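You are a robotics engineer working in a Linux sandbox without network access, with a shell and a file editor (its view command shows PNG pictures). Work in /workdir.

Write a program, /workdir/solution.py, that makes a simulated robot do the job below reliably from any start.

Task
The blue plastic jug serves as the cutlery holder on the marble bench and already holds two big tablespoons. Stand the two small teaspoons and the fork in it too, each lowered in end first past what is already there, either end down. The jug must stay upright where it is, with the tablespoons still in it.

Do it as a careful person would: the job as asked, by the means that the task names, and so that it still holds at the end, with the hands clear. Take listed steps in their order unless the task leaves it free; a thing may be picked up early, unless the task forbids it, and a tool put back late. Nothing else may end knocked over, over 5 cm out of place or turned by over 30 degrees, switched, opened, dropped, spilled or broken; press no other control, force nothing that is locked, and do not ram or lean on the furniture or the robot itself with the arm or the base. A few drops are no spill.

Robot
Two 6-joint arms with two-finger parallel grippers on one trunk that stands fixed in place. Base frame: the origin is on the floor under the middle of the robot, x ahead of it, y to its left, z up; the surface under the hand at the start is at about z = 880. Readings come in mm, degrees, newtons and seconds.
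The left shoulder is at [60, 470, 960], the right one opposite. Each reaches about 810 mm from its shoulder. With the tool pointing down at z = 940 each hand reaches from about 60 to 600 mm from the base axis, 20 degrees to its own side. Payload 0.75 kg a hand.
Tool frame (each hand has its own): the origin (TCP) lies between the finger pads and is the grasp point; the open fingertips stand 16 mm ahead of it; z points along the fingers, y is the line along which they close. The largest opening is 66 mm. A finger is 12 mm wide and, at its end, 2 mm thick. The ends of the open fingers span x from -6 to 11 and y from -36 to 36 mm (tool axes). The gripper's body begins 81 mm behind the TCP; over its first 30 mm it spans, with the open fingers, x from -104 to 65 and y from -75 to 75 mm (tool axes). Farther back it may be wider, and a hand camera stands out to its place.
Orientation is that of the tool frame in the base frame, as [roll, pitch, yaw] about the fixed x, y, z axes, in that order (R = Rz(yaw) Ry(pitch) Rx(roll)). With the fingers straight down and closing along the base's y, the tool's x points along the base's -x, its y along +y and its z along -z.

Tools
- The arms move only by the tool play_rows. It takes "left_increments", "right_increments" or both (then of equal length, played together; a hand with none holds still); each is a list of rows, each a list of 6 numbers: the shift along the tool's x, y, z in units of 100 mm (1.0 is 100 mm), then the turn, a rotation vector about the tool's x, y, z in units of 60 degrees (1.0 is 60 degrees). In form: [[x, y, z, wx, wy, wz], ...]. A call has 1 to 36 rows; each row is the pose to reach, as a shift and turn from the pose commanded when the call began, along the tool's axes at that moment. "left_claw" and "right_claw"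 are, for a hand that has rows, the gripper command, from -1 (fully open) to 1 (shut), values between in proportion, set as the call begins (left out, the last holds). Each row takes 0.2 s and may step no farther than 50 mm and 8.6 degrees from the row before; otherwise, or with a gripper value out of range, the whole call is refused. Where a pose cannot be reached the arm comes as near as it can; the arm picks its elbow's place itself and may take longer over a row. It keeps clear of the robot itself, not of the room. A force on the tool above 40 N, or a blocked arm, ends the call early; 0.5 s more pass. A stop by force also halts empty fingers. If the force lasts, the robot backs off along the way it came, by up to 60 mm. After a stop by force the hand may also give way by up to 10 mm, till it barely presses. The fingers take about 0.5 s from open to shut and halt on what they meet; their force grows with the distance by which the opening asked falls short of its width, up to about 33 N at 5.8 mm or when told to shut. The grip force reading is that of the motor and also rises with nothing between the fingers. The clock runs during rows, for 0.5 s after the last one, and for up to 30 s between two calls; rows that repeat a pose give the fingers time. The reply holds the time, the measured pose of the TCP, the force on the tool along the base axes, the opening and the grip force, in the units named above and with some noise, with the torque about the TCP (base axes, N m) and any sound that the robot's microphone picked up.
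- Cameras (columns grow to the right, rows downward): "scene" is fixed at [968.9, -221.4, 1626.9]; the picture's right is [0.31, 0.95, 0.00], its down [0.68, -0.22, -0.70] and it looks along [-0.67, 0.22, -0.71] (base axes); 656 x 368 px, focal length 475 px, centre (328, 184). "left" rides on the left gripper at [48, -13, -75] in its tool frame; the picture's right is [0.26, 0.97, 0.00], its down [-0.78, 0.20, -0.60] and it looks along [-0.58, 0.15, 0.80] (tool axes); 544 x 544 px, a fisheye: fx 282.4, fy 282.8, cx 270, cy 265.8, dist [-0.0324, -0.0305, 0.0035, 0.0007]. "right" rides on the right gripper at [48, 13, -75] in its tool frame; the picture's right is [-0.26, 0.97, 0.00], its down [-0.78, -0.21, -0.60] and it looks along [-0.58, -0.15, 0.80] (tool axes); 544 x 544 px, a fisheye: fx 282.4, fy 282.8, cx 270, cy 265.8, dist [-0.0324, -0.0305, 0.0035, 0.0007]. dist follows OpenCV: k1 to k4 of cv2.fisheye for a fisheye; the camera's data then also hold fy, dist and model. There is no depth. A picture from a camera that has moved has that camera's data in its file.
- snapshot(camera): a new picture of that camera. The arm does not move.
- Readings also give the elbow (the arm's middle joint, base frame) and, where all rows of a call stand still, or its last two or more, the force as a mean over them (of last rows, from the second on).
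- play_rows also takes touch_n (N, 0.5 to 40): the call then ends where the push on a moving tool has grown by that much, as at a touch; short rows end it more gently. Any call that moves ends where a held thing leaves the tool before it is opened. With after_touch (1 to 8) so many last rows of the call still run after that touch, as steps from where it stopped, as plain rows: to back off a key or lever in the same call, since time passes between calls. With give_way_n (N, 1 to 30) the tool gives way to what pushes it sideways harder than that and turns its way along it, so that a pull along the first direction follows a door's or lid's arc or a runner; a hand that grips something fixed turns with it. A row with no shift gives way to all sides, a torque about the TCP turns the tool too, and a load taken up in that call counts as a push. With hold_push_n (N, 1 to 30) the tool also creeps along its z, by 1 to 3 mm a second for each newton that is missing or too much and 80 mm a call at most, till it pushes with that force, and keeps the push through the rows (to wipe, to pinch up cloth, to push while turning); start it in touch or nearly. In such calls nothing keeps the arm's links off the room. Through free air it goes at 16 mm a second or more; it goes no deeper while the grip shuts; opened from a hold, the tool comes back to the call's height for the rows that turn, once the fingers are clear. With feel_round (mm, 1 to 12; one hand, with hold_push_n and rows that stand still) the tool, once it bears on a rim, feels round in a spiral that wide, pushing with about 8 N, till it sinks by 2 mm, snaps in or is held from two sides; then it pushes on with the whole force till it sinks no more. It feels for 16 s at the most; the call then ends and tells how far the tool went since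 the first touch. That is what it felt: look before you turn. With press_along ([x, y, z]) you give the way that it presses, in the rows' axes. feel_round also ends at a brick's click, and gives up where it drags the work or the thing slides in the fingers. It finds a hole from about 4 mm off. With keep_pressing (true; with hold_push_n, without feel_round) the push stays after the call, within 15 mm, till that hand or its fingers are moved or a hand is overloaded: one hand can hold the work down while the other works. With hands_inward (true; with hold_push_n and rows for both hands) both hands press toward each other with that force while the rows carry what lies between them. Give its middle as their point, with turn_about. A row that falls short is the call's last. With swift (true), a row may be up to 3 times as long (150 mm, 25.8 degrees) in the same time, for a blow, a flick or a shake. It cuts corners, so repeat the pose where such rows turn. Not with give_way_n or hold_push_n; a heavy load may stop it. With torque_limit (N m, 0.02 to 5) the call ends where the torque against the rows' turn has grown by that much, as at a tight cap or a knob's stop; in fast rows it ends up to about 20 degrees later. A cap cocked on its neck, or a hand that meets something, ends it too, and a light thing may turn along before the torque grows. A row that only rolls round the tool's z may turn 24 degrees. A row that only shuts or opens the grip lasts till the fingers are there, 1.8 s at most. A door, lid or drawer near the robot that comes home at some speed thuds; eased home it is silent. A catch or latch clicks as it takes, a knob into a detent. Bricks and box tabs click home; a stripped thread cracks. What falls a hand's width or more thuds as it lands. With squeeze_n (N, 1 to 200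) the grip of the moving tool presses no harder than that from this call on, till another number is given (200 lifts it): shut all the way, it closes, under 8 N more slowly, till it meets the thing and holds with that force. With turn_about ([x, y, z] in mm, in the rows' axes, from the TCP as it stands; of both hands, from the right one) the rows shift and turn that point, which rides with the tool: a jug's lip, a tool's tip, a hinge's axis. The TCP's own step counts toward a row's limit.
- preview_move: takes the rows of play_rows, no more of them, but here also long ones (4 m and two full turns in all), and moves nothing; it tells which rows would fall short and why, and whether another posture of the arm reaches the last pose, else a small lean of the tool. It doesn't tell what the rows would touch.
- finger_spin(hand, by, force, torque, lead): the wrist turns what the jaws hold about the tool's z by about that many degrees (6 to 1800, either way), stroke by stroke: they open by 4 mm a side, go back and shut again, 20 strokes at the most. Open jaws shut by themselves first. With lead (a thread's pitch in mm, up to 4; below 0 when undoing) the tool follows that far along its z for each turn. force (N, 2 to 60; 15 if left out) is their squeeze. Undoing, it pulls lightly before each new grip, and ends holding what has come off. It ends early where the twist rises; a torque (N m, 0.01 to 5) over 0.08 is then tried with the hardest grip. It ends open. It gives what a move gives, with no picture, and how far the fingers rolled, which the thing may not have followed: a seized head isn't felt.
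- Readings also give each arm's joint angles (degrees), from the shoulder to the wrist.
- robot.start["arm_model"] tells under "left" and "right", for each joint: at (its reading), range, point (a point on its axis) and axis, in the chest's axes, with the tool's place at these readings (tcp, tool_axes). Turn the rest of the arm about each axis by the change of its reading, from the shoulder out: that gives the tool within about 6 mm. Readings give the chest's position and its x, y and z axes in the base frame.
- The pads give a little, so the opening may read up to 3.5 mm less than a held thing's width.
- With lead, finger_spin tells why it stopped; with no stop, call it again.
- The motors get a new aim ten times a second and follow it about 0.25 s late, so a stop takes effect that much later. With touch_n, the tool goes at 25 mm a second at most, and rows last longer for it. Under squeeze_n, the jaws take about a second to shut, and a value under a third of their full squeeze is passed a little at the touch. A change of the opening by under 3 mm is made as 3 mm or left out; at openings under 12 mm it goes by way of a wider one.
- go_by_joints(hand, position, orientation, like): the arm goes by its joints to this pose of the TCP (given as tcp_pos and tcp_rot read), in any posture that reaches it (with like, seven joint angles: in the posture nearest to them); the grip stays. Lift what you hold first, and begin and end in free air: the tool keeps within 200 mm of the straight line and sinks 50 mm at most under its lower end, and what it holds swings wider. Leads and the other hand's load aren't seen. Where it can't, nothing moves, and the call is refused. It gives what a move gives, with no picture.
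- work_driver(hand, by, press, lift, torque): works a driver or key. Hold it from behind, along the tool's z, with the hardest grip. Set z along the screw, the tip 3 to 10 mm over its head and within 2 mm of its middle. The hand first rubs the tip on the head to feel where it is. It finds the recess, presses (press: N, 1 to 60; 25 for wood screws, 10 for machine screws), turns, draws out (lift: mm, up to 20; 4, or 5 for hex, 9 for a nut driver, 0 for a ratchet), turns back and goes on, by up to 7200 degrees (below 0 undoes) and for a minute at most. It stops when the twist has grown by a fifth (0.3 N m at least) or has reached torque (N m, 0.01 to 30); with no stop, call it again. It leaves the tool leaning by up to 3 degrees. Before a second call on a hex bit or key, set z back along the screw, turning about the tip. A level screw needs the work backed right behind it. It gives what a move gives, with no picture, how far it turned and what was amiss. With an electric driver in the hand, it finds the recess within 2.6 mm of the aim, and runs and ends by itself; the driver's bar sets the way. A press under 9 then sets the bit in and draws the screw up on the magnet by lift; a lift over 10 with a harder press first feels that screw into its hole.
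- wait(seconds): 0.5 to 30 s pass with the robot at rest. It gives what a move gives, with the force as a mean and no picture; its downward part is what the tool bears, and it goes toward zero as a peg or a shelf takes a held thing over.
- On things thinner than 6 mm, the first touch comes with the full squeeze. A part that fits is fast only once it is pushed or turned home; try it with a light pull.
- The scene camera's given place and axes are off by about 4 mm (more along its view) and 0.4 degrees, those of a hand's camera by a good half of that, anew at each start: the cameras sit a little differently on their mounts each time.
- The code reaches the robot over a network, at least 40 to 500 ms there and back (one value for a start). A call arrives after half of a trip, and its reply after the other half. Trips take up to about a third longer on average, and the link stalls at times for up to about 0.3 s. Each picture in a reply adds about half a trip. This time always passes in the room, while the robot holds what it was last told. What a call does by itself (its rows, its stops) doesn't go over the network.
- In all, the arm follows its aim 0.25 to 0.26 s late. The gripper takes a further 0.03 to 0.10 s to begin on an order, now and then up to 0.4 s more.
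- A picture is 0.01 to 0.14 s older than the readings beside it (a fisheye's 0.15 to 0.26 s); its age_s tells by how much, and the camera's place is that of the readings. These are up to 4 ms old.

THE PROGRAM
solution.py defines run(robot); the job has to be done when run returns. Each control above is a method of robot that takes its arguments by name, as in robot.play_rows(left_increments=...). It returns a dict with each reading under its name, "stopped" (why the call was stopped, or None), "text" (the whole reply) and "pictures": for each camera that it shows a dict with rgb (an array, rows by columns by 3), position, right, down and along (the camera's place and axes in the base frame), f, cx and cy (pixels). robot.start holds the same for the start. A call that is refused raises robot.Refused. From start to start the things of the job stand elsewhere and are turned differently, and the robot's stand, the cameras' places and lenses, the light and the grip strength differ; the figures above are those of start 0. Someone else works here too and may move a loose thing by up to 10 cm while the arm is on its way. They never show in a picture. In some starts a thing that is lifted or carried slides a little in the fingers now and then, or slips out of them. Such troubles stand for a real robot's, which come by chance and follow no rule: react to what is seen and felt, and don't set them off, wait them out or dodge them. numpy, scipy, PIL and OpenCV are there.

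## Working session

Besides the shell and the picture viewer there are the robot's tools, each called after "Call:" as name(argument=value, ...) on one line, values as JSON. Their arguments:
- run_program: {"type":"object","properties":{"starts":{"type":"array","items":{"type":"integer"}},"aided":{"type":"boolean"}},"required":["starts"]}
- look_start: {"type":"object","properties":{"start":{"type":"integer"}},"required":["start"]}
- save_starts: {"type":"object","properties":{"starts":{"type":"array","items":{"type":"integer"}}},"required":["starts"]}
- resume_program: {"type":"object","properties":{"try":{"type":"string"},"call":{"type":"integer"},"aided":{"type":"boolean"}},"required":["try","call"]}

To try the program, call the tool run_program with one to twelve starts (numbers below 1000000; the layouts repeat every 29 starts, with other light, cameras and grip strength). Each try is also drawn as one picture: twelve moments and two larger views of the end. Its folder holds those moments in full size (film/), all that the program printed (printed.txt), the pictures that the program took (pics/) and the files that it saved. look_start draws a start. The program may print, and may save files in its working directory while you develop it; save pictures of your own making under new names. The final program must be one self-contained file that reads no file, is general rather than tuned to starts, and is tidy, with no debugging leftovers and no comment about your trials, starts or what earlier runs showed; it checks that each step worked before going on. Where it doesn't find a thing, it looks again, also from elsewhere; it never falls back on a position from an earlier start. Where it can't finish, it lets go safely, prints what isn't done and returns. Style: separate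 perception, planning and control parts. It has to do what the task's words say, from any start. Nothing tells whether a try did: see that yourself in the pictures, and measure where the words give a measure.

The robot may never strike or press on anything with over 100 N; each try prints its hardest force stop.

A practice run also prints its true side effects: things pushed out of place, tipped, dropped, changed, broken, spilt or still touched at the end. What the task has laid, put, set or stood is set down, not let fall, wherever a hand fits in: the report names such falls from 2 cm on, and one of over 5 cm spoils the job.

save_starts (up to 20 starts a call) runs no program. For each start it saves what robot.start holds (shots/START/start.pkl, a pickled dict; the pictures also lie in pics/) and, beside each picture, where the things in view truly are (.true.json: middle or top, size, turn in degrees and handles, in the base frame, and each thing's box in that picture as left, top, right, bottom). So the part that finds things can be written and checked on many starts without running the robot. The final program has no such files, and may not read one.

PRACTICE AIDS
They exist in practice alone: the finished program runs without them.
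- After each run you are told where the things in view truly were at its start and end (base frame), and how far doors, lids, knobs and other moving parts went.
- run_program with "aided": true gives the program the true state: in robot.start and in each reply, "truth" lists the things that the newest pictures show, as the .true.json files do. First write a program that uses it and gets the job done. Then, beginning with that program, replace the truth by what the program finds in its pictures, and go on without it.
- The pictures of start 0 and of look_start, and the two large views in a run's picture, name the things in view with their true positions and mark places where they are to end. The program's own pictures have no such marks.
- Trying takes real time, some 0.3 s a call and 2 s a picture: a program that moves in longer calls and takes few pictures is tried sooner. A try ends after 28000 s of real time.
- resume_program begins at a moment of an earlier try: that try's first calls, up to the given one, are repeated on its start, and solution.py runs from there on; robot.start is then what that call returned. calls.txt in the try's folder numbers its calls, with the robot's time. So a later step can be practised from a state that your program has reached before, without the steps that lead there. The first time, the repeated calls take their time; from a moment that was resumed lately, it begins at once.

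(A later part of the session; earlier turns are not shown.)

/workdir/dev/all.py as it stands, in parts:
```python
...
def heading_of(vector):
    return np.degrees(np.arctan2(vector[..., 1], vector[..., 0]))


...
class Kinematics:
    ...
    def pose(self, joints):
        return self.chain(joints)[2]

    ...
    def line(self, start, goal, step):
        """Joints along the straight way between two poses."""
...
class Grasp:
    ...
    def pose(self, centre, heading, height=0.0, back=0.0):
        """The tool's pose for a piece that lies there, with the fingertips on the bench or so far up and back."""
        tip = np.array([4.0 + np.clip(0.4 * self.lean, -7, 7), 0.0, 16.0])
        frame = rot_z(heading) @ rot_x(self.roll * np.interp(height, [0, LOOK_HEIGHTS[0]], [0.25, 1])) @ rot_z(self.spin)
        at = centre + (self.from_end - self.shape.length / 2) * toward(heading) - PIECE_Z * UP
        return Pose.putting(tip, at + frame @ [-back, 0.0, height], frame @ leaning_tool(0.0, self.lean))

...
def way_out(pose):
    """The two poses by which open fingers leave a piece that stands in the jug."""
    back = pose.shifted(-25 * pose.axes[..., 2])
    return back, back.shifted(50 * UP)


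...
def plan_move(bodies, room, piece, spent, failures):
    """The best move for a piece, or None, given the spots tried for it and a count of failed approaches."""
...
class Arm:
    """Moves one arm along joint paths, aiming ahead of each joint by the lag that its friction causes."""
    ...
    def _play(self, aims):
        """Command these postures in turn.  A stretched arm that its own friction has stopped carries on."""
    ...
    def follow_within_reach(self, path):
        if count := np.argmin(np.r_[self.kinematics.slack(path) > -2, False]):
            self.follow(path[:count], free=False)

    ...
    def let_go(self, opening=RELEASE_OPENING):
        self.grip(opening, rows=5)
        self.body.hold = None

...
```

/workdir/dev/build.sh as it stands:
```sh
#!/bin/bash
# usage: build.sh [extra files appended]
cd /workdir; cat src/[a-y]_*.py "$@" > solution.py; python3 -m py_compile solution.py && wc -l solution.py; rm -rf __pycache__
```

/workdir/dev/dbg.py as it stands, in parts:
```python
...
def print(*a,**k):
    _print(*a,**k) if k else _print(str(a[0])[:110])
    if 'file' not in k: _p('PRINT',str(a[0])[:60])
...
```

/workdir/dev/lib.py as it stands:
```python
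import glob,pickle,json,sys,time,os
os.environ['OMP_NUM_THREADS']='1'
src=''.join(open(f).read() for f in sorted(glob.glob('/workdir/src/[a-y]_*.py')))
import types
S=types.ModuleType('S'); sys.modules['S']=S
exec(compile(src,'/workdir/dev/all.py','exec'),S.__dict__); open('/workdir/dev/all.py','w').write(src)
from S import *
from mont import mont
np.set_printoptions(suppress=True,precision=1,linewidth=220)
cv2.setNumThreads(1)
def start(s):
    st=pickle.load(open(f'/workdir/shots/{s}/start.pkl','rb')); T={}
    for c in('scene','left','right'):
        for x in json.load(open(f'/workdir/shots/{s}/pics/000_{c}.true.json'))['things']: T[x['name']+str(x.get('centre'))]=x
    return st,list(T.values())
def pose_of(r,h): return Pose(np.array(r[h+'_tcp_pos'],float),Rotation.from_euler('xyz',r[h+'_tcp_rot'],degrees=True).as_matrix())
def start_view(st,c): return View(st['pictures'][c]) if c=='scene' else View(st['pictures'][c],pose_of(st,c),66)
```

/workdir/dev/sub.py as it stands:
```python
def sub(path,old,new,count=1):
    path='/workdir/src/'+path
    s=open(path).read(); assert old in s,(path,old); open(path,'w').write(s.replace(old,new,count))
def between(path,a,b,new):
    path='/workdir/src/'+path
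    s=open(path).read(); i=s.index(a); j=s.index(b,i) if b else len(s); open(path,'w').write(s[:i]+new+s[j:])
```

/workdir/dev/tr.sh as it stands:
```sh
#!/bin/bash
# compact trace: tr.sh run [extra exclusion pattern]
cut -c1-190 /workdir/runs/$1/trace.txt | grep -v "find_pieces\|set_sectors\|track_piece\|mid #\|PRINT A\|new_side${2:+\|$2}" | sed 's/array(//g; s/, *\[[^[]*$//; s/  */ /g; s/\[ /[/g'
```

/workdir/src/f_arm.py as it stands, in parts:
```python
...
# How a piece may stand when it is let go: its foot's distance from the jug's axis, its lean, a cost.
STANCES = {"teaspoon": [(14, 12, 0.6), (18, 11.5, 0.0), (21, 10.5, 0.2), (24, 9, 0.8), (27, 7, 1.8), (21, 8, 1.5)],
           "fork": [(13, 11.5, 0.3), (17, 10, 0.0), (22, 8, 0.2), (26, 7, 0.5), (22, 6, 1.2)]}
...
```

```bash
cd /workdir; ls runs | tr '\n' ' '; echo; grep -l "nothing in the" runs/*/printed.txt | tr '\n' ' '; echo; for r in runs/022_start107 runs/022_start101; do echo == $r; dev/tr.sh $(basename $r) "steps\|rim #" | tail -32 | cut -c1-170; done
```

```text
003_start0 004_start1 005_start1 006_start1 007_start1 008_start0 008_start2 009_start14 009_start15 009_start17 009_start21 009_start23 009_start25 009_start38 009_start7 010_start0 010_start17 010_start9 011_start5 012_start5 013_start0 013_start5 013_start9 014_start0 015_start0 016_start0 016_start2 016_start5 016_start9 017_start0 017_start2 017_start5 017_start9 018_start0 018_start1 018_start10 018_start3 018_start4 018_start6 018_start7 018_start8 019_start11 019_start12 019_start13 019_start14 019_start15 019_start16 019_start17 019_start18 019_start19 019_start8 020_start11 020_start20 020_start21 020_start22 020_start23 020_start24 020_start25 020_start26 020_start27 020_start28 021_start21 021_start22 021_start31 021_start39 021_start43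 021_start44 021_start52 021_start54 022_start100 022_start101 022_start102 022_start103 022_start104 022_start105 022_start106 022_start107 022_start108 022_start52 023_start101 023_start107 024_start107 025_start107 026_start107 027_start107 
runs/020_start24/printed.txt runs/021_start39/printed.txt runs/021_start43/printed.txt runs/021_start52/printed.txt 
== runs/022_start107
[19] plan_move left c5.8 from19 lean43.0 spin0.0 roll0.0 
[46] touch_down err [1.7 -1.1 -3.3] from [0.7 0.8 12.3]
[48] grip left 0.0 -> 9.5 F33.3 at [274.3 252.6 899. ] [4.0, -0.3, 8.2] q[59. -16. 154. -86. 22. 105.] 
[62] find_pivot #6 5 
[91] touch_down err [1.4 -1.9 1.2] from [1.3 -1.8 27.8]
[94] grip left 22.0 -> 22.3 F0.1 at [377.5 50.4 989.5] [-9.2, 8.6, -1.5] q[43. 27. 70. 28. 75. 96.] 
[94] placed [-10.5 -18.2 4. ] side 240.0 swing [-12.2 -10.4 0. ] c4.1
[105] plan_move left c8.6 from19 lean48.0 spin0.0 roll0.0 
[137] touch_down err [0. -0.5 -2.2] from [-0.1 -0.3 14. ]
[139] grip left 0.0 -> 9.6 F32.9 at [318.3 464.5 897.5] [-1.4, -0.7, 7.2] q[-20. 16. 117. 28. 89. -152.] 
[158] find_pivot #16 7 
[182] touch_down err [2.3 -1. -1.9] from [-0.9 -0.3 23.5]
[185] grip left 22.0 -> 22.1 F0.0 at [408.5 50.2 987.8] [-6.5, 6.8, -0.3] q[49. 21. 80. 3. 53. 168.] 
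[185] placed [13.5 -23.4 4. ] side 300.0 swing [-12.2 -10.4 0. ] c5.2
[194] plan_move left c5.5 from118 lean48.0 spin180.0 roll0.0 
[224] touch_down err [1.1 -1.1 -6. ] from [0.4 -0.5 12.3]
[226] grip left 0.0 -> 5.0 F32.7 at [287.9 -59. 900.1] [-0.6, 3.6, 4.2] q[81. 36. 81. -60. 54. 98.] 
[235] call 157 play_rows STOP stopped in row 29 (left hand): the held thing left the tool; the commanded pose is now the [('heard', 'thud, thud')]
[236] PRINT Setback: the left arm stopped: stopped in row 29 (left hand)
[237] grip left 22.0 -> 22.0 F0.0 at [299.7 228.8 1250.2] [-0.6, 0.3, 4.5] q[32. -12. 72. 24. 96. 83.] 
[343] PRINT Not seen to stand in the jug: 1 fork.
[343] calls 196
== runs/022_start101
[56] touch_down err [0.6 -0.1 -1.1] from [-0.3 0.6 13.7]
[58] grip left 0.0 -> 9.8 F20.4 at [399.4 189.3 899.4] [-2.1, 2.0, 6.0] q[54. 33. 81. -32. 88. 124.] 
[70] find_pivot #6 3 
[98] touch_down err [-2.3 -2.5 3.6] from [-1.4 -2.5 25.4]
[101] grip left 22.0 -> 21.8 F0.0 at [455.3 -59.7 992.1] [9.2, -9.5, 4.0] q[47. 42. 49. 27. 55. 138.] 
[101] placed [4.7 -26.6 4. ] side 280.0 swing [-12.7 -9.8 0. ] c8.1
[111] plan_move left c10.0 from68 lean0 spin0 roll0 t(350,160,45)0.00 
[148] touch_down err [2.1 0.1 2. ] from [-0.4 1. 14.9]
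[150] grip left 0.0 -> 6.7 F20.8 at [511. 186.5 896.7] [4.6, -3.3, 8.8] q[32. 41. 59. 1. 82. -76.] 
[174] touch_down err [1.5 -0.1 1.9] from [0.9 -0.4 15.2]
[176] grip left 22.0 -> 22.1 F0.1 at [356.1 164.7 897.9] [-1.9, 2.4, 3.2] q[46. 19. 96. 0. 65. 91.] 
[182] plan_move right c7.6 from19 lean43.0 spin0.0 roll0.0 
[215] touch_down err [-0. -0.3 -1.6] from [0.5 0.9 15.1]
[217] grip right 0.0 -> 9.6 F21.1 at [321.4 110.9 896.2] [-0.7, -5.2, 4.4] q[72. 39. 72. -34. 34. 54.] 
[233] find_pivot #19 2 
[258] touch_down err [-0.5 1.9 0.8] from [-1.3 0.6 24.3]
[262] grip right 22.0 -> 22.2 F0.1 at [446.4 -2.6 984.6] [-13.1, -14.3, -3.8] q[42. 36. 59. 31. 63. 124.] 
[262] placed [0. 27. 4.] side 90.0 swing [12. -10.6 0. ] c5.1
[269] placed [0. 27. 4.] side 177.0 swing [12. -10.6 0. ] c5.1
[272] plan_move right c2.4 from118 lean48.0 spin180.0 roll0.0 
[302] touch_down err [0.5 0.5 4.3] from [-0.7 0.5 13.1]
[304] grip right 0.0 -> 6.1 F20.5 at [449.1 -279.1 899.8] [3.6, -1.3, 7.2] q[7. 15. 118. 67. 49. -109.] 
[314] call 197 play_rows STOP stopped in row 36 (right hand): the held thing left the tool; the commanded pose is now th [('heard', 'thud')]
[315] PRINT Setback: the right arm stopped: stopped in row 36 (right han
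[317] grip right 22.0 -> 22.1 F0.1 at [373.1 -152.8 1131.4] [-2.3, -2.7, -0.3] q[36. 1. 80. 21. 75. 69.] 
[364] plan_move right c3.6 from118 lean48.0 spin180.0 roll0.0 
[391] touch_down err [-0.4 0.2 2.4] from [0. 0.4 15.2]
[393] grip right 0.0 -> 6.1 F20.6 at [305.3 -96. 898.9] [-2.5, -4.7, 7.4] q[76. 22. 106. -58. 61. 119.] 
[432] touch_down err [1.9 0.2 -2.7] from [0.9 -0.3 29.5]
[436] grip right 22.0 -> 22.1 F0.1 at [472.2 -13.8 995.5] [-15.7, -15.4, -5.4] q[44. 33. 61. 14. 56. 158.] 
[436] placed [14.1 16.9 4. ] side 50.0 swing [11.9 -10.7 0. ] c1.6
[447] calls 273
```

```bash
cd /workdir; for r in runs/01[6-9]* runs/02[0-2]*; do f=$r/trace.txt; [ -f $f ] || continue; n118=$(grep -c "plan_move.*from118" $f); n68=$(grep "plan_move.*from68" $f | grep -vc " [tf](" ); echo "$(basename $r) neck $n118 f68 $n68 $(grep -c 'left the tool' $f)"; done | awk '{printf "%s | ", $0} END{print ""}'; grep -h -B3 -A2 "left the tool" runs/0*/trace.txt | cut -c1-150 | grep "grip\|STOP"
```

```text
016_start0 neck 0 f68 1 0 | 016_start2 neck 1 f68 0 0 | 016_start5 neck 1 f68 0 0 | 016_start9 neck 0 f68 3 0 | 017_start0 neck 2 f68 0 0 | 017_start2 neck 1 f68 0 0 | 017_start5 neck 0 f68 1 0 | 017_start9 neck 0 f68 1 0 | 018_start0 neck 1 f68 0 0 | 018_start1 neck 0 f68 1 0 | 018_start10 neck 0 f68 1 0 | 018_start3 neck 0 f68 1 0 | 018_start4 neck 0 f68 3 0 | 018_start6 neck 0 f68 1 0 | 018_start7 neck 1 f68 0 0 | 018_start8 neck 1 f68 0 0 | 019_start11 neck 0 f68 1 0 | 019_start12 neck 2 f68 0 0 | 019_start13 neck 1 f68 0 0 | 019_start14 neck 1 f68 0 0 | 019_start15 neck 1 f68 0 0 | 019_start16 neck 0 f68 1 0 | 019_start17 neck 3 f68 1 0 | 019_start18 neck 1 f68 0 0 | 019_start19 neck 0 f68 1 0 | 019_start8 neck 1 f68 0 0 | 020_start11 neck 1 f68 0 0 | 020_start20 neck 1 f68 0 0 | 020_start21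 neck 0 f68 1 0 | 020_start22 neck 3 f68 2 0 | 020_start23 neck 0 f68 1 0 | 020_start24 neck 1 f68 0 0 | 020_start25 neck 0 f68 1 0 | 020_start26 neck 1 f68 0 0 | 020_start27 neck 1 f68 0 0 | 020_start28 neck 0 f68 1 0 | 021_start21 neck 1 f68 0 0 | 021_start22 neck 0 f68 1 0 | 021_start31 neck 0 f68 1 0 | 021_start39 neck 0 f68 1 0 | 021_start43 neck 1 f68 0 0 | 021_start44 neck 1 f68 0 0 | 021_start52 neck 0 f68 0 2 | 021_start54 neck 0 f68 1 0 | 022_start100 neck 1 f68 0 0 | 022_start101 neck 2 f68 0 1 | 022_start102 neck 0 f68 1 0 | 022_start103 neck 1 f68 0 0 | 022_start104 neck 1 f68 1 0 | 022_start105 neck 0 f68 1 0 | 022_start106 neck 0 f68 1 0 | 022_start107 neck 1 f68 0 1 | 022_start108 neck 0 f68 1 0 | 022_start52 neck 0 f68 1 0 | 
[  603] grip right 0.0 -> 6.5 F23.7 at [ 566.3 -167.2  897.1] [-11.1, -7.7, 4.2] q[32. 42. 57. -2. 66. 86.] 
[  605]   call 367 play_rows STOP stopped in row 3 (right hand): the held thing left the tool; the commanded pose is now the []
[  608] grip right 22.0 -> 22.1 F0.0 at [ 563.9 -168.1  907.3] [1.2, 0.6, 4.4] q[32. 42. 55. -2. 70. 86.] 
[ 1043] grip right 0.0 -> 6.5 F24.3 at [ 592.5 -137.4  903. ] [-5.7, -2.4, 7.1] q[ 41.  47.  54. -33.  61.  89.] 
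[ 1044]   call 588 play_rows STOP stopped in row 3 (right hand): the held thing left the tool; the commanded pose is now the []
[ 1047] grip right 22.0 -> 21.8 F0.1 at [ 592.  -140.1  904.4] [7.0, 7.1, 7.7] q[ 40.  47.  53. -32.  63.  88.] 
[  304] grip right 0.0 -> 6.1 F20.5 at [ 449.1 -279.1  899.8] [3.6, -1.3, 7.2] q[   7.   15.  118.   67.   49. -109.] 
[  314]   call 197 play_rows STOP stopped in row 36 (right hand): the held thing left the tool; the commanded pose is now th [('heard', 'thud')]
[  317] grip right 22.0 -> 22.1 F0.1 at [ 373.1 -152.8 1131.4] [-2.3, -2.7, -0.3] q[36.  1. 80. 21. 75. 69.] 
[  226] grip left 0.0 -> 5.0 F32.7 at [287.9 -59.  900.1] [-0.6, 3.6, 4.2] q[ 81.  36.  81. -60.  54.  98.] 
[  235]   call 157 play_rows STOP stopped in row 29 (left hand): the held thing left the tool; the commanded pose is now the [('heard', 'thud, thud')]
[  237] grip left 22.0 -> 22.0 F0.0 at [ 299.7  228.8 1250.2] [-0.6, 0.3, 4.5] q[ 32. -12.  72.  24.  96.  83.] 
```

```bash
cd /workdir; cat /tmp/t1.py; for r in 024 025 026 027; do echo == $r; cat runs/${r}_start107/printed.txt | cut -c1-160 | head -40; done
```

```text
def run(robot):
    robot.start['pictures']=robot.snapshot(camera='left')['pictures']
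    if 'arm_model' not in robot.start:
        import pickle; robot.start['arm_model']=pickle.load(open('/workdir/shots/20/start.pkl','rb'))['arm_model']
    arm=Arm(robot,'left'); arm.aim=np.array([80.63,29.71,76.45,-55.28,59.15,90.44])
    def show(tag):
        o=robot.snapshot(camera='left'); T=[t for t in o.get('truth') or [] if t['name']=='fork']
        P=arm.pose
        print(tag,arm.reading['time_s'],arm.width,P.position.round(),[((np.array(t['centre'])-P.position)@P.axes).round(1).tolist()+[t['tilt'],t['yaw']] for t in T])
    show('start')
    q0=arm.joints; up=arm.kinematics.solve(arm.pose.shifted(180*UP)); q1=np.array([32,-12,72,24,96,83.])
    path=joint_path(arm.kinematics,[q0,up,q1],24.0)
    try:
        arm.follow(path); show('there')
        half=path[len(path)//3:]
        for k in range(10):
            arm.follow(half[::-1]); arm.follow(half); show(f'again{k}')
    except Setback as s:
        print(s); show('lost')
== 024
Traceback (most recent call last):
  File "solution.py", line 1708, in run
    arm=Arm(robot,'left'); arm.reset_aim()
  File "solution.py", line 1270, in __init__
    camera = (robot.start["pictures"][hand]["position"] - self.pose.position) @ self.pose.axes
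              ~~~~~~~~~~~~~~~~~~~~~~~^^^^^^
KeyError: 'left'
== 025
['stopped', 'text', 'time_s', 'left_tcp_pos', 'left_tcp_rot', 'left_ft_force', 'left_wrist_torque', 'left_gripper_width', 'left_gripper_force', 'left_joint angl
start 227.8 5.0 [288. -56. 952.] [[-8.2, 1.7, 36.7, 1, 78.0]]
at 229.8 5.0 [ 293.  -64. 1033.] [[-8.5, 1.2, 36.9, 2, 79.0]]
at 231.6 5.0 [ 301.  -38. 1124.] [[-8.4, 0.3, 36.6, 5, 81.0]]
at 233.4 5.0 [ 338.   48. 1151.] [[-9.2, 0.9, 36.4, 23, 96.0]]
at 235.3 5.0 [ 346.  121. 1186.] [[-9.5, 0.9, 35.8, 42, 112.0]]
at 237.1 5.0 [ 325.  189. 1220.] [[-9.5, 1.1, 35.2, 60, 128.0]]
at 238.8 5.0 [ 295.  228. 1250.] [[-8.6, 0.3, 34.9, 73, 140.0]]
back 245.4 5.0 [287. -62. 962.] [[-9.6, 1.7, 39.6, 2, 77.0]]
again 252.0 5.0 [ 296.  228. 1250.] [[-10.7, 0.7, 38.3, 74, 141.0]]
== 026
['stopped', 'text', 'time_s', 'left_tcp_pos', 'left_tcp_rot', 'left_ft_force', 'left_wrist_torque', 'left_gripper_width', 'left_gripper_force', 'left_joint angl
start 227.8 5.0 [288. -56. 952.] []
at 229.8 5.0 [ 293.  -64. 1033.] []
at 231.6 5.0 [ 301.  -38. 1124.] []
at 233.4 5.0 [ 338.   48. 1151.] []
at 235.3 5.0 [ 346.  122. 1185.] []
at 237.1 5.0 [ 325.  188. 1220.] []
at 238.8 5.0 [ 295.  228. 1249.] []
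back 245.4 5.0 [287. -64. 964.] []
again 252.0 5.0 [ 296.  228. 1248.] []
== 027
start 227.8 5.0 [288. -56. 952.] [[-8.2, 1.7, 36.7, 1, 78.0]]
there 234.6 5.0 [ 297.  228. 1239.] [[-8.6, -0.0, 34.7, 73, 140.0]]
again0 244.3 5.0 [ 296.  228. 1248.] [[-8.5, 0.6, 34.9, 73, 141.0]]
again1 253.8 4.8 [ 295.  228. 1249.] [[-10.3, 0.1, 37.7, 74, 141.0]]
the left arm stopped: stopped in row 10 (left hand): the held thing left the tool; the commanded pose is now the measured one
lost 262.7 0.0 [ 346.   96. 1166.] [[31.6, 5.2, 156.4, 0, 89.0]]
```

```bash
cd /workdir; cat dev/t_lean.py; python3 dev/t_lean.py 019 020 021 2>&1 | cut -c1-150 | head -80
```

```text
import sys,re,glob,math
for a in sys.argv[1:]:
  for d in sorted(glob.glob(f'/workdir/runs/{a}_*'),key=lambda d:int(d.split('start')[1])):
    try: L=open(d+'/trace.txt').read().replace('[ ','[').split('\n')
    except: continue
    held=None; out=[]; pend=None; seen=[]
    for i,l in enumerate(L):
        if 'held #' in l: held=l
        if 'plan_move' in l: mv=l
        if 'placed' in l and held and 'from19' in mv:
            m=re.search(r'dyaw(\S+) dtilt(\S+) \[(\d+)',held); f=[float(x) for x in re.search(r'placed \[([^\]]*)\]',l)[1].split()]
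            side=float(re.search(r'side (\S+)',l)[1]); held=None
            B=[]
            for k in L[i+1:i+12]:
                if 'in jug teaspoon' in k: B.append(tuple(map(int,re.search(r'r(\d+) side(\d+) z(\d+).*tilt(\d+)',k).groups())))
                if 'plan_move' in k: break
            out.append(f"r{math.hypot(*f[:2]):.0f} s{side:.0f} "+(f"dt{m[2]} z{int(m[3])-884}" if m else '?')+' -> '+' '.join(f'(r{b[0]} s{b[1]} z{b[2]} t{b[3]})' for b in B))
    print(d[14:],' || '.join(out))
019_start8 r21 s280 dt3 z-1 -> (r37 s279 z946 t80) || r27 s350 dt-1 z0 -> (r29 s36 z941 t98) (r37 s279 z946 t80)
019_start11 r13 s300 dt-24 z-1 -> (r7 s352 z928 t42) || r13 s350 dt-32 z-1 -> (r11 s0 z930 t44) (r9 s27 z933 t48)
019_start12 r27 s40 dt1 z0 -> (r41 s43 z946 t82) || r27 s220 dt1 z-1 -> (r41 s43 z946 t82) (r16 s120 z935 t127)
019_start13 r24 s70 dt-3 z-1 -> (r35 s68 z945 t77) || r27 s0 dt1 z3 -> (r34 s73 z945 t78) (r32 s39 z942 t92)
019_start14 r27 s280 dt2 z0 -> (r30 s236 z941 t90) || r27 s100 dt1 z0 -> (r31 s148 z942 t97) (r30 s236 z941 t90)
019_start15 r17 s30 dt1 z0 -> (r33 s27 z945 t75) || r24 s240 dt-2 z-1 -> (r33 s27 z945 t75) (r4 s124 z927 t136)
019_start16 r21 s210 dt2 z-1 -> (r36 s198 z944 t90) || r27 s280 dt-3 z0 -> (r31 s327 z941 t103) (r36 s198 z944 t90)
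019_start17 r17 s30 dt-5 z0 -> (r30 s30 z944 t72) || r24 s320 dt-7 z0 -> (r30 s34 z944 t72) (r33 s319 z945 t75)
019_start18 r13 s0 dt-2 z-1 -> (r30 s356 z944 t71) || r17 s230 dt-4 z0 -> (r33 s231 z945 t75) (r30 s358 z944 t71)
019_start19 r21 s60 dt-1 z0 -> (r34 s66 z945 t77) || r27 s350 dt-3 z0 -> (r34 s66 z945 t77) (r29 s299 z940 t94) (r34 s66 z945 t77)
020_start11 r21 s60 dt3 z0 -> (r35 s59 z945 t76) || r27 s350 dt1 z0 -> (r36 s60 z945 t76) (r39 s350 z946 t81)
020_start20 r21 s220 dt0 z-1 -> (r36 s228 z945 t78) || r27 s290 dt1 z0 -> (r36 s228 z945 t78) (r39 s291 z946 t80)
020_start21 r27 s0 dt2 z0 -> (r3 s180 z926 t139) || r27 s10 dt-5 z18 -> (r4 s166 z926 t139) (r35 s353 z941 t93)
020_start22 r21 s40 dt1 z-1 -> (r35 s45 z945 t79) || r27 s330 dt-0 z0 -> (r39 s323 z945 t80) (r35 s45 z945 t79)
020_start23 r24 s280 dt0 z5 -> (r37 s283 z945 t79) || r21 s320 dt-1 z11 -> (r33 s317 z943 t90) (r34 s343 z944 t91)
020_start24 r18 s290 dt-1 z0 -> (r34 s294 z945 t76) || r24 s0 dt-7 z0 -> (r38 s6 z945 t79) (r34 s294 z945 t76)
020_start25 r27 s290 dt2 z0 -> (r39 s293 z946 t80) || r21 s350 dt-1 z0 -> (r36 s350 z945 t77) (r39 s293 z946 t80)
020_start26 r24 s90 dt-5 z0 -> (r36 s85 z945 t77) || r27 s220 dt-0 z0 -> (r40 s223 z946 t81) (r36 s85 z945 t77)
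020_start27 r21 s230 dt4 z-1 -> (r37 s225 z945 t79) || r27 s290 dt3 z0 -> (r37 s225 z945 t79) (r38 s284 z945 t80)
020_start28 r27 s20 dt2 z-1 -> (r11 s100 z928 t135) || r27 s200 dt0 z0 -> (r37 s202 z945 t78) (r11 s100 z928 t135)
021_start21 r27 s0 dt1 z0 -> (r39 s1 z946 t81) || r21 s280 dt-1 z1 -> (r39 s1 z946 t81) (r36 s284 z945 t79)
021_start22 r21 s40 dt-2 z0 -> (r36 s42 z945 t78) || r27 s330 dt1 z0 -> (r36 s42 z945 t78) (r38 s327 z945 t79)
021_start31 r24 s260 dt0 z2 -> (r35 s262 z945 t78) || r24 s330 dt-1 z2 -> (r35 s325 z945 t77) (r35 s262 z945 t78)
021_start39 r21 s0 dt3 z0 -> (r38 s3 z945 t79) || r27 s290 dt1 z3 -> (r38 s3 z945 t79) (r40 s300 z946 t81)
021_start43 r21 s270 dt1 z1 -> (r36 s275 z945 t78) || r27 s90 dt-0 z0 -> (r36 s275 z945 t78) (r40 s93 z946 t80)
021_start44 r18 s10 dt4 z153 -> (r37 s16 z945 t79) || r27 s230 dt-1 z1 -> (r37 s235 z945 t78) (r37 s16 z945 t79)
021_start52 r18 s280 dt1 z3 -> (r33 s277 z945 t75) || r21 s320 dt6 z-1 -> (r32 s268 z944 t74) (r36 s344 z944 t93)
021_start54 r24 s270 dt5 z2 -> (r41 s270 z946 t83) || r27 s350 dt0 z0 -> (r41 s270 z946 t83) (r37 s351 z945 t80)
```

```bash
cd /workdir; grep -n "" runs/022_start107/calls.txt | sed -n '28,40p;120,135p' | cut -c1-150; grep -h "placed" runs/022*/trace.txt | cut -c9-70 | head -50
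```

```text
28:28 42.8 s play_rows
29:29 43.7 s play_rows
30:30 44.7 s play_rows
31:31 45.6 s play_rows
32:32 47.6 s play_rows
33:33 49.8 s play_rows
34:34 56.7 s play_rows
35:35 58.6 s play_rows
36:36 58.7 s snapshot
37:37 62.2 s play_rows
38:38 62.2 s snapshot
39:39 66.1 s play_rows
40:40 66.2 s snapshot
120:120 177.0 s play_rows
121:121 177.9 s play_rows
122:122 178.9 s play_rows
123:123 179.8 s play_rows
124:124 180.8 s play_rows
125:125 181.8 s play_rows
126:126 183.1 s play_rows
127:127 184.9 s play_rows
128:128 187.7 s play_rows
129:129 189.6 s play_rows
130:130 191.2 s play_rows
131:131 191.2 s snapshot
132:132 193.6 s play_rows
133:133 193.6 s snapshot
134:134 197.9 s play_rows
135:135 203.9 s play_rows
placed [10.5 18.2  4. ] side 60.0 swing [-11.1 -11.5   0. ] c6
placed [26.6 -4.7  4. ] side 350.0 swing [-11.  -11.6   0. ] c
placed [26.6 -4.7  4. ] side 138.0 swing [-11.  -11.6   0. ] c
placed [21.7 -3.8  4. ] side 350.0 swing [0. 0. 0.] c4.1
placed [  4.7 -26.6   4. ] side 280.0 swing [-12.7  -9.8   0. 
placed [ 0. 27.  4.] side 90.0 swing [ 12.  -10.6   0. ] c5.1
placed [ 0. 27.  4.] side 177.0 swing [ 12.  -10.6   0. ] c5.1
placed [14.1 16.9  4. ] side 50.0 swing [ 11.9 -10.7   0. ] c1
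placed [18.2 10.5  4. ] side 30.0 swing [-12.6  -9.8   0. ] c1
placed [-12.  -20.8   4. ] side 240.0 swing [-12.4 -10.1   0. 
placed [-4.5 25.6  4. ] side 100.0 swing [13.1 -9.2  0. ] c2.8
placed [-16.1 -13.5   4. ] side 220.0 swing [-13.9  -7.9   0. 
placed [  9.2 -25.4   4. ] side 290.0 swing [-13.9  -7.8   0. 
placed [-16.7  19.9   4. ] side 130.0 swing [13.9 -7.9  0. ] c
placed [  9.2 -25.4   4. ] side 290.0 swing [-13.6  -8.4   0. 
placed [20.7 -3.6  4. ] side 350.0 swing [-13.6  -8.5   0. ] c
placed [-8.9 24.4  4. ] side 110.0 swing [14.1 -7.6  0. ] c1.7
placed [-10.5 -18.2   4. ] side 240.0 swing [-12.6  -9.8   0. 
placed [26.6  4.7  4. ] side 10.0 swing [-12.7  -9.8   0. ] c3
placed [26.6  4.7  4. ] side 220.5 swing [-12.7  -9.8   0. ] c
placed [24.4  8.9  4. ] side 20.0 swing [14.  -7.8  0. ] c5.1
placed [13.5 16.1  4. ] side 50.0 swing [-10.4 -12.1   0. ] c4
placed [25.4 -9.2  4. ] side 340.0 swing [0. 0. 0.] c4.3
placed [ 3.  16.7  4. ] side 80.0 swing [-10.3 -12.2   0. ] c6
placed [-10.5 -18.2   4. ] side 240.0 swing [-12.2 -10.4   0. 
placed [ 13.5 -23.4   4. ] side 300.0 swing [-12.2 -10.4   0. 
placed [27.  0.  4.] side 0.0 swing [-13.1  -9.2   0. ] c4.0
placed [27.  0.  4.] side 220.5 swing [-13.1  -9.2   0. ] c4.0
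placed [ 13.8 -11.6   4. ] side 320.0 swing [-13.1  -9.2   0. 
placed [25.6  4.5  4. ] side 10.0 swing [13.5 -8.6  0. ] c4.8
placed [  4.2 -23.6   4. ] side 280.0 swing [-12.2 -10.4   0. 
placed [15.6 -9.   4. ] side 330.0 swing [-12.2 -10.4   0. ] c
placed [19.9 16.7  4. ] side 40.0 swing [ 12.4 -10.2   0. ] c1
```

```bash
cd /workdir; for s in 100 101 105 108; do echo == $s; grep -n "grip .* 22.0\|placed\|find_pivot\|touch_down err\|plan_move" runs/022_start$s/trace.txt | cut -c1-150 | grep -B3 -A1 "placed \[.*\(26.6\|27\. \)" | head -12; done; sed -n 55,64p runs/022_start108/calls.txt
```

```text
== 100
43:[  278] find_pivot #19 4 
48:[  315] touch_down err [ 0.   0.4 -1.5] from [-0.5  1.6 25.6]
50:[  319] grip left 22.0 -> 21.4 F0.0 at [471.   94.6 991.1] [-7.9, 9.5, -2.3] q[  50.   24.   76.  -27.   57. -130.] 
51:[  319] placed [26.6 -4.7  4. ] side 350.0 swing [-11.  -11.6   0. ] c4.7
55:[  326] placed [26.6 -4.7  4. ] side 138.0 swing [-11.  -11.6   0. ] c4.7
59:[  341] plan_move right c9.7 from100 lean0 spin0 roll0 f(380,-140,120)0.00 
== 101
12:[   70] find_pivot #6 3 
17:[   98] touch_down err [-2.3 -2.5  3.6] from [-1.4 -2.5 25.4]
19:[  101] grip left 22.0 -> 21.8 F0.0 at [455.3 -59.7 992.1] [9.2, -9.5, 4.0] q[ 47.  42.  49.  27.  55. 138.] 
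20:[  101] placed [  4.7 -26.6   4. ] side 280.0 swing [-12.7  -9.8   0. ] c8.1
26:[  111] plan_move left c10.0 from68 lean0 spin0 roll0 t(350,160,45)0.00 
--
43:[  233] find_pivot #19 2 
48:[  258] touch_down err [-0.5  1.9  0.8] from [-1.3  0.6 24.3]
50:[  262] grip right 22.0 -> 22.2 F0.1 at [446.4  -2.6 984.6] [-13.1, -14.3, -3.8] q[ 42.  36.  59.  31.  63. 124.] 
51:[  262] placed [ 0. 27.  4.] side 90.0 swing [ 12.  -10.6   0. ] c5.1
55:[  269] placed [ 0. 27.  4.] side 177.0 swing [ 12.  -10.6   0. ] c5.1
59:[  272] plan_move right c2.4 from118 lean48.0 spin180.0 roll0.0  
== 105
44:[  242] find_pivot #20 1 
49:[  263] touch_down err [3.  1.6 7. ] from [ 0.3  1.3 21.8]
51:[  267] grip left 22.0 -> 21.6 F0.1 at [395.3  90.9 996.6] [-2.8, 5.3, -2.2] q[  60.   22.   79.  -34.   71. -101.] 
52:[  267] placed [26.6  4.7  4. ] side 10.0 swing [-12.7  -9.8   0. ] c3.4
56:[  274] placed [26.6  4.7  4. ] side 220.5 swing [-12.7  -9.8   0. ] c3.4
60:[  278] plan_move right c8.6 from68 lean37.0 spin0.0 roll0.0  (2.8s)
== 108
22:[  126] find_pivot #9 0 
27:[  149] touch_down err [2.4 1.9 7.1] from [ 0.3  0.6 25.7]
29:[  153] grip left 22.0 -> 22.0 F0.1 at [410.   36.5 994.4] [1.8, -3.1, 1.7] q[  60.   30.   66.  -29.   71. -113.] 
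30:[  153] placed [27.  0.  4.] side 0.0 swing [-13.1  -9.2   0. ] c4.0
34:[  159] placed [27.  0.  4.] side 220.5 swing [-13.1  -9.2   0. ] c4.0
38:[  164] plan_move left c6.0 from19 lean48.0 spin0.0 roll0.0  
55 90.1 s play_rows
56 91.3 s play_rows
57 92.6 s play_rows
58 93.7 s play_rows
59 94.7 s play_rows
60 95.7 s play_rows
61 96.8 s play_rows
62 97.8 s play_rows
63 98.9 s play_rows
64 99.9 s play_rows
```

```bash
cd /workdir; cat > dev/mk_rel.py <<'EOF'
# mk_rel.py run time_of_grip : build a resume test that starts just before touch-down's end / lean_over, prints the call number
import sys,pickle,numpy as np,subprocess
run,t=sys.argv[1],float(sys.argv[2])
R=pickle.load(open(f'/workdir/runs/{run}/steps.pkl','rb'))
C=[(int(l.split()[0]),float(l.split()[1])) for l in open(f'/workdir/runs/{run}/calls.txt') if l[0].isdigit()]
R=[r for r in R if r['t']<t-0.6]
lean,td=R[-1],R[-2]
assert 'lean_over' in lean['who'],lean['who']
n=min(C,key=lambda c:abs(c[1]-td['t']))[0]
print('resume at call',n,td['t'])
open('/tmp/t2.py','w').write(f'''
np.set_printoptions(suppress=True, precision=1, linewidth=220)
def run(robot):
    h={td['h']!r}
    robot.start['pictures']=robot.snapshot(camera=h)['pictures']
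    if 'arm_model' not in robot.start:
        import pickle; robot.start['arm_model']=pickle.load(open('/workdir/shots/20/start.pkl','rb'))['arm_model']
    arm=Arm(robot,h); arm.aim=np.array({td['aim'].tolist()}); arm.lag=np.array({td['lag'].tolist()})
    def show(tag):
        o=robot.snapshot(camera=h); T=o.get('truth') or []
        J=[np.array(x['top']) for x in T if x['name']=='jug']; J=J[0] if J else np.zeros(3)
        out=[]
        for t in T:
            d=np.array(t.get('centre',[0,0,0]))-J
            if t['name'] in('teaspoon','fork','tablespoon') and np.hypot(*d[:2])<110 and (tag=='start' or t['name']!='tablespoon'):
                out.append(f"{{t['name'][:3]}} r{{np.hypot(*d[:2]):.0f}} s{{heading_of(d)%360:.0f}} z{{t['centre'][2]:.0f}} {{t['foot_top_z']}} t{{t['tilt']}} y{{t['yaw']}}")
        print(tag,arm.width,arm.pose.position-J*[1,1,0],J[:2],'|'.join(out))
    show('start')
    arm._play(np.array([{lean['aim'].tolist()}]*2)); show('leaned')
    arm.let_go(); show('open')
    back,up=way_out(arm.pose); p=arm.pose
    arm.follow_within_reach(arm.kinematics.line(p,back,7.0)); show('back')
    arm.follow_within_reach(arm.kinematics.line(back,up,10.0)); show('up')
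''')
subprocess.run(['/workdir/dev/build.sh','/tmp/t2.py'])
EOF
python3 dev/mk_rel.py 022_start108 153
```

```text
1728 solution.py
resume at call 97 148.9
```

Call:
resume_program(try="022_start108", call=97, aided=true)

```text
start 108: the program ran to its end; ended at 158 s after 10 calls; force stops 0; side effects: none; picture: runs/028_start108/film.png
truly, at the start (base frame, mm): teaspoon middle [297.0, 239.0, 883.0], turned -5.0 degrees; teaspoon middle [408.0, 297.0, 883.0], turned 162.0 degrees; fork middle [328.0, -157.0, 884.0], turned -5.0 degrees; tablespoon middle [371.0, 58.0, 964.0], turned -1.0 degrees; measuring jug middle [382.0, 53.0, 945.0], turned 77.0 degrees; tablespoon middle [383.0, 70.0, 971.0], turned 68.0 degrees; coffee cup middle [590.0, 233.0, 906.0], turned 90.0 degrees; tea glass middle [590.0, 53.0, 924.0], turned 90.0 degrees; arak glass middle [590.0, 133.0, 921.0], turned 90.0 degrees; dough ball middle [620.0, 325.0, 909.0], turned 90.0 degrees; clay dish middle [610.0, -85.0, 899.0], turned 90.0 degrees; dough ball middle [620.0, 400.0, 909.0], turned 90.0 degrees; dough board middle [620.0, 400.0, 886.0], turned -90.0 degrees; dough ball middle [620.0, 475.0, 909.0], turned 90.0 degrees; orange half middle [573.0, -325.0, 915.0], turned 90.0 degrees; coffee bean beaker middle [720.0, 199.0, 923.0], turned -90.0 degrees
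truly, at the end (base frame, mm): teaspoon middle [372.0, 16.0, 934.0], turned 110.0 degrees; jug top [377.0, 29.0, 884.0], turned 77.0 degrees; teaspoon middle [408.0, 297.0, 883.0], turned 162.0 degrees; fork middle [328.0, -157.0, 884.0], turned -5.0 degrees; measuring jug middle [383.0, 53.0, 945.0], turned 77.0 degrees; tablespoon middle [383.0, 70.0, 971.0], turned 68.0 degrees; tablespoon middle [371.0, 58.0, 964.0], turned 0.0 degrees; tea glass middle [590.0, 53.0, 924.0], turned 90.0 degrees; arak glass middle [590.0, 133.0, 921.0], turned 90.0 degrees; clay dish middle [610.0, -85.0, 899.0], turned 90.0 degrees; coffee cup middle [590.0, 233.0, 906.0], turned 90.0 degrees; pomegranate half middle [573.0, -515.0, 916.0], turned 90.0 degrees; lemon half middle [573.0, -420.0, 911.0], turned 90.0 degrees; coffee bean beaker middle [720.0, 199.0, 923.0], turned -90.0 degrees; walnut middle [750.0, -15.0, 900.0], turned 90.0 degrees; dough ball middle [620.0, 325.0, 909.0], turned 90.0 degrees
start 10.0 [ 27.4   5.7 993.2] [377.  29.] tea r37 s5 z946 [884.0, 1008.0] t84 y90.0|tab r41 s82 z971 [880.0, 1061.0] t95 y68.0|tab r30 s102 z964 [884.0, 1045.0] t117 y-1.0
leaned 10.0 [ 32.7   6.6 994.8] [377.  29.] tea r40 s6 z947 [885.0, 1009.0] t81 y90.0
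open 22.0 [ 32.8   6.6 994.7] [377.  29.] tea r40 s1 z946 [883.0, 1008.0] t81 y91.0
back 22.0 [  20.7    7.  1006.5] [377.  29.] tea r14 s249 z934 [882.0, 986.0] t129 y110.0
up 22.0 [  20.5    7.6 1064.5] [377.  29.] tea r14 s249 z934 [882.0, 986.0] t129 y110.0
```

```bash
cd /workdir; cat dev/t_plan.py; ls shots | tr '\n' ' '; cat dev/sum.py
```

```text
from lib import *
def setup(s):
    st,T=start(s); v=start_view(st,'scene'); room=Room(); foot=find_jug(v); room.jug=Jug(foot)
    J=[x for x in T if x['name']=='measuring jug']
    if not J: return None
    y=J[0]['yaw']; d=wrap(SECTORS-y); room.jug.set_sectors((d>-4)&(d<30),abs(d)<4)
    room.pieces=[Piece(TEASPOON if t['name']=='teaspoon' else FORK,np.r_[t['centre'][:2],884],t['yaw']+90) for t in T if t['name'] in('teaspoon','fork')]
    room.pieces.sort(key=lambda p:p.shape.length)
    room.take_in(v)
    # stand-in for hand views
    X=room.grid.points; cl=[t for t in T if t['name'] in('tea glass','arak glass','coffee cup')]
    if cl: room.votes[(X[...,0]<cl[0]['centre'][0]-65)&(X[...,0]>room.front_edge)]=1
    room.update_clutter()
    B={h:Body(Kinematics(st,h),np.array([48,13*(1 if h=='right' else -1),-75.])) for h in('left','right')}
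    return room,B,y
if __name__=='__main__':
  for s in range(int(sys.argv[1]),int(sys.argv[2])):
    r=setup(s)
    if not r: continue
    room,B,y=r; out=f'{s:2d} e{room.front_edge:.0f}'; t0=time.time()
    for p in list(room.pieces):
        m=plan_move(B,room,p,[],Counter()); out+=' | '+p.shape.name[0]
        if m and m.spot:
            out+=f' R({m.hand[0]}{m.cost:.1f})'; room.pieces[[q is p for q in room.pieces].index(True)]=p=m.spot; m=plan_move(B,room,p,[p],Counter())
        if not m or m.spot: out+=' NONE'; continue
        h=m.grasp.hold(); pl=plan_placing(B[m.hand],room,h); b=replace(B[m.hand],opening=19)
        q=b.kinematics.solve(pl.pose(h,room.jug.foot,0))
        out+=f' {m.hand[0]}{m.grasp.lean:.0f} c{m.cost:.1f}/{pl.cost:.1f} {"U" if m.grasp.spin else ""} s{wrap(pl.side-y):4.0f} r{np.hypot(*pl.foot[:2]):.0f} w{np.linalg.norm(pl.swing):.0f} l{np.degrees(np.arccos(abs((pl.axes@h.axes)[2,0]))):.0f} g{b.clearance(q,room.things_distance):.0f} E{b.kinematics.solve(pl.pose(h,room.jug.foot,CHECKED_HEIGHTS))[:,2].min():.0f}'
        room.jug.add(pl.resting(p.shape,pl.side)); room.pieces=[q for q in room.pieces if q is not p]
    print(out,f'{time.time()-t0:.0f}s',flush=True)
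0 1 10 11 12 13 14 15 16 17 18 19 2 20 21 22 23 24 25 26 27 28 29 3 30 31 32 33 34 35 36 37 38 39 4 5 6 7 8 9 import sys,re,glob
for d in sorted(glob.glob(f'/workdir/runs/{sys.argv[1]}_*'),key=lambda d:int(d.split('start')[1])):
    L=open(d+'/trace.txt').read().replace('[ ','[').split('\n'); out=[]; blocks=[]; prev=False; held=None
    for l in L:
        if 'in jug' in l:
            if not prev: blocks.append([])
            m=re.search(r'in jug (\w+) r(\d+) side(\d+) z(\d+) \[(\d+)\.0, (\d+)',l); blocks[-1].append((m[1],*map(int,m.groups()[1:])))
        prev='in jug' in l
        if 'held #' in l: held=l
        if 'find_pivot' in l: piv=l.split()[-1]
        if 'plan_move' in l: piv=''
        if 'touch_down err' in l: err=float(re.search(r'err \[([^\]]*)\]',l)[1].split()[2])
        if 'placed' in l and '4.' in l and held:
            m=re.search(r'dyaw(\S+) dtilt(\S+) \[(\d+)',held); f=[float(x) for x in re.search(r'placed \[([^\]]*)\]',l)[1].split()]
            out.append(f"r{(f[0]**2+f[1]**2)**.5:.0f} p{piv} "+(f"dt{m[2]} z{int(m[3])-884}" if m else '?')+f" e{err:.0f}"); held=None
        if 'Setback' in l: out.append('!'+l.split('Setback: ')[1][4:40])
        if 'heard' in l: out.append('SOUND '+l.split('heard')[1][3:20])
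    print(d.split('start')[1],'|'.join(out))
    if blocks:
        import math
        xy=lambda b:(b[1]*math.cos(math.radians(b[2])),b[1]*math.sin(math.radians(b[2])))
        T=lambda B:sorted([b for b in B if b[0]=='tablespoon'],key=lambda b:b[3])
        print('    end:',' '.join(f'{b[0][0]}{b[3]}' for b in blocks[-1] if b[0]!='tablespoon'),'T moved',[round(math.dist(xy(a),xy(b))) for a,b in zip(T(blocks[0]),T(blocks[-1]))],L[-2].strip())
```

```bash
cd /workdir; python3 - <<'EOF'
import sys; sys.path.insert(0,'/workdir/dev')
from sub import *
sub('src/f_arm.py','''[(14, 12, 0.6), (18, 11.5, 0.0), (21, 10.5, 0.2), (24, 9, 0.8), (27, 7, 1.8), (21, 8, 1.5)]''','''[(14, 12, 0.3), (18, 11.5, 0.0), (21, 10.5, 1.0), (24, 9, 4.0), (27, 7, 9.0)]''')
EOF
dev/build.sh; cd dev; head -20 lib.py; (python3 t_plan.py 0 15 > /tmp/p1.txt 2>&1 &) ; python3 t_plan.py 15 29 > /tmp/p2.txt 2>&1; sleep 20; cat /tmp/p1.txt /tmp/p2.txt | sed 's/ E[0-9]*//g; s/ w[0-9]*//g' | cut -c1-170
```

```text
1705 solution.py
import glob,pickle,json,sys,time,os
os.environ['OMP_NUM_THREADS']='1'
src=''.join(open(f).read() for f in sorted(glob.glob('/workdir/src/[a-y]_*.py')))
import types
S=types.ModuleType('S'); sys.modules['S']=S
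exec(compile(src,'/workdir/dev/all.py','exec'),S.__dict__); open('/workdir/dev/all.py','w').write(src)
from S import *
from mont import mont
np.set_printoptions(suppress=True,precision=1,linewidth=220)
cv2.setNumThreads(1)
def start(s):
    st=pickle.load(open(f'/workdir/shots/{s}/start.pkl','rb')); T={}
    for c in('scene','left','right'):
        for x in json.load(open(f'/workdir/shots/{s}/pics/000_{c}.true.json'))['things']: T[x['name']+str(x.get('centre'))]=x
    return st,list(T.values())
def pose_of(r,h): return Pose(np.array(r[h+'_tcp_pos'],float),Rotation.from_euler('xyz',r[h+'_tcp_rot'],degrees=True).as_matrix())
def start_view(st,c): return View(st['pictures'][c]) if c=='scene' else View(st['pictures'][c],pose_of(st,c),66)
 0 e287 | t l43 c7.1/7.1  s  98 r27 l7 g5 | t l43 c12.3/12.3  s  68 r18 l11 g5 | f R(r11.5) l48 c7.9/7.9 U s 148 r22 l6 g3 2s
 1 e356 | t l48 c9.9/9.7  s 147 r21 l10 g-3 | t l37 c10.1/9.4  s  87 r18 l11 g6 | f l48 c7.0/6.6  s-163 r22 l6 g8 1s
 2 e269 | t R(l12.5) l37 c9.3/9.3  s -80 r24 l9 g-2 | t R(l10.8) l48 c6.9/6.9  s-150 r24 l9 g0 | f R(r8.2) l48 c4.6/4.5  s 150 r22 l8 g-1 5s
 3 e293 | t R(l10.4) l48 c6.1/6.1  s-144 r21 l10 g-1 | t l48 c5.1/5.1  s -74 r27 l7 g4 | f l48 c5.2/5.2  s 166 r17 l10 g2 3s
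 4 e242 | t l43 c6.7/6.2  s 112 r27 l7 g-2 | t R(l13.5) l48 c8.2/8.2  s 162 r21 l10 g-2 | f r48 c4.2/4.2  s-128 r22 l6 g1 3s
 5 e248 | t l48 c4.9/4.9  s 105 r27 l7 g4 | t l48 c4.9/4.9  s-125 r21 l10 g-1 | f r43 c6.8/6.8 U s 145 r22 l8 g6 3s
 6 e290 | t l48 c5.6/5.3  s-131 r24 l9 g-2 | t l43 c8.5/6.1  s -71 r27 l7 g6 | f r37 c7.7/7.7  s 109 r26 l7 g4 3s
 7 e350 | t R(l8.6) l48 c5.3/5.3  s 107 r27 l7 g2 | t R(l11.2) l48 c7.9/7.9  s -73 r18 l11 g7 | f r43 c8.6/6.6 U s 177 r22 l8 g1 4s
 8 e296 | t R(l10.1) l48 c5.8/5.8  s-151 r21 l10 g1 | t l48 c5.1/5.1  s -81 r27 l7 g2 | f r37 c9.3/9.3 U s -61 r26 l7 g5 4s
 9 e350 | t l48 c7.4/5.3  s  97 r27 l7 g5 | t R(l9.8) l48 c5.5/5.5  s 157 r24 l9 g-2 | f l37 c13.6/6.8  s-153 r22 l8 g-4 3s
10 e269 | t l48 c6.1/6.1  s 174 r21 l10 g1 | t R(l9.1) l48 c5.1/5.1  s 104 r27 l7 g3 | f r37 c8.7/8.6  s-126 r26 l7 g-2 2s
11 e296 | t R(l11.7) l48 c7.7/7.7  s 158 r21 l10 g-2 | t R(l8.6) l48 c5.2/5.2  s  98 r27 l7 g6 | f R(r13.7) l48 c7.9/7.9  s-172 r22 l6 g8 5s
12 e341 | t l48 c5.6/5.6  s  98 r27 l7 g5 | t l48 c5.3/5.3  s -72 r27 l7 g5 | f r37 c8.9/8.9  s 158 r22 l6 g2 2s
13 e293 | t l43 c6.9/6.3  s 105 r27 l7 g0 | t l48 c8.7/8.7  s 155 r21 l10 g-2 | f R(r12.1) l48 c7.7/7.7  s-165 r22 l6 g8 3s
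14 e257 | t r48 c9.3/6.1  s-121 r21 l10 g-3 | t R(l13.9) l37 c10.3/10.3  s 109 r27 l7 g-1 | f r48 c4.4/4.4 U s-171 r22 l8 g4 4s
15 e308 | t l48 c11.4/11.4  s  64 r18 l11 g6 | t l37 c10.7/9.5  s -66 r18 l11 g5 | f R(r5.8) r43 c2.7/2.7  s 134 r26 l7 g6 4s
16 e266 | t l48 c6.3/5.8  s-133 r24 l9 g-2 | t R(l9.9) l48 c5.5/5.5  s -73 r27 l7 g6 | f r48 c1.8/1.8 U s 117 r26 l7 g6 3s
17 e251 | t l48 c5.8/5.5  s 174 r21 l10 g1 | t l48 c5.0/5.0  s 104 r27 l7 g3 | f r43 c1.9/1.9 U s -96 r26 l7 g7 3s
18 e284 | t R(l10.7) l48 c5.3/5.3  s -74 r27 l7 g5 | t l48 c4.5/4.5  s 156 r21 l10 g-1 | f R(r6.8) l48 c3.1/2.0 U s-134 r26 l7 g6 7s
19 e356 | t R(l9.1) l48 c5.6/5.6  s 157 r24 l9 g-2 | t R(l8.4) l48 c5.1/5.1  s  97 r27 l7 g6 | f R(r13.9) l48 c7.1/5.7  s-173 r22 l8 g6 4s
21 e248 | t R(l7.9) l48 c4.5/4.5  s -77 r27 l7 g4 | t l48 c7.0/6.2  s 153 r24 l9 g-2 | f r48 c7.1/7.1  s-127 r22 l6 g8 5s
22 e302 | t l48 c4.8/4.8  s 152 r21 l10 g-1 | t R(l9.4) l48 c6.1/6.1  s 102 r27 l7 g3 | f R(r13.0) r43 c9.9/9.9  s-108 r22 l6 g0 4s
23 e344 | t R(l11.5) l48 c8.2/8.2  s 153 r24 l9 g-2 | t R(l13.0) l48 c8.7/8.7  s-127 r24 l9 g-3 | f R(r8.5) r37 c3.5/3.4 U s -77 r26 l7 g9 6s
24 e278 | t l48 c5.4/5.4  s 156 r24 l9 g-1 | t l48 c5.4/5.4  s-124 r21 l10 g-2 | f R(r7.2) l43 c3.7/3.7 U s -74 r26 l7 g9 3s
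25 e242 | t l43 c7.2/7.2  s 115 r27 l7 g-2 | t R(l14.7) l48 c9.4/9.4  s 175 r24 l9 g-1 | f R(r9.8) r37 c6.6/6.6  s-125 r26 l7 g-2 4s
26 e272 | t l48 c4.8/4.8  s  99 r27 l7 g4 | t l48 c4.6/4.6  s -81 r27 l7 g3 | f l48 c3.5/1.2 U s 169 r22 l8 g8 2s
27 e296 | t R(l9.7) l48 c6.2/6.2  s-146 r21 l10 g-1 | t R(l9.0) l48 c5.2/5.2  s -76 r27 l7 g4 | f R(r5.9) r43 c2.0/2.0 U s 114 r26 l7 g7 6s
28 e251 | t l48 c5.0/5.0  s 106 r27 l7 g3 | t R(l11.2) l48 c7.9/7.9  s -74 r18 l11 g7 | f r43 c2.5/2.5  s-174 r22 l8 g6 3sTraceback (most recent call last):
  File "<stdin>", line 3, in <module>
  File "/workdir/dev/sub.py", line 3, in sub
    s=open(path).read(); assert old in s,(path,old); open(path,'w').write(s.replace(old,new,count))
      ~~~~^^^^^^
FileNotFoundError: [Errno 2] No such file or directory: '/workdir/src/src/f_arm.py'
```

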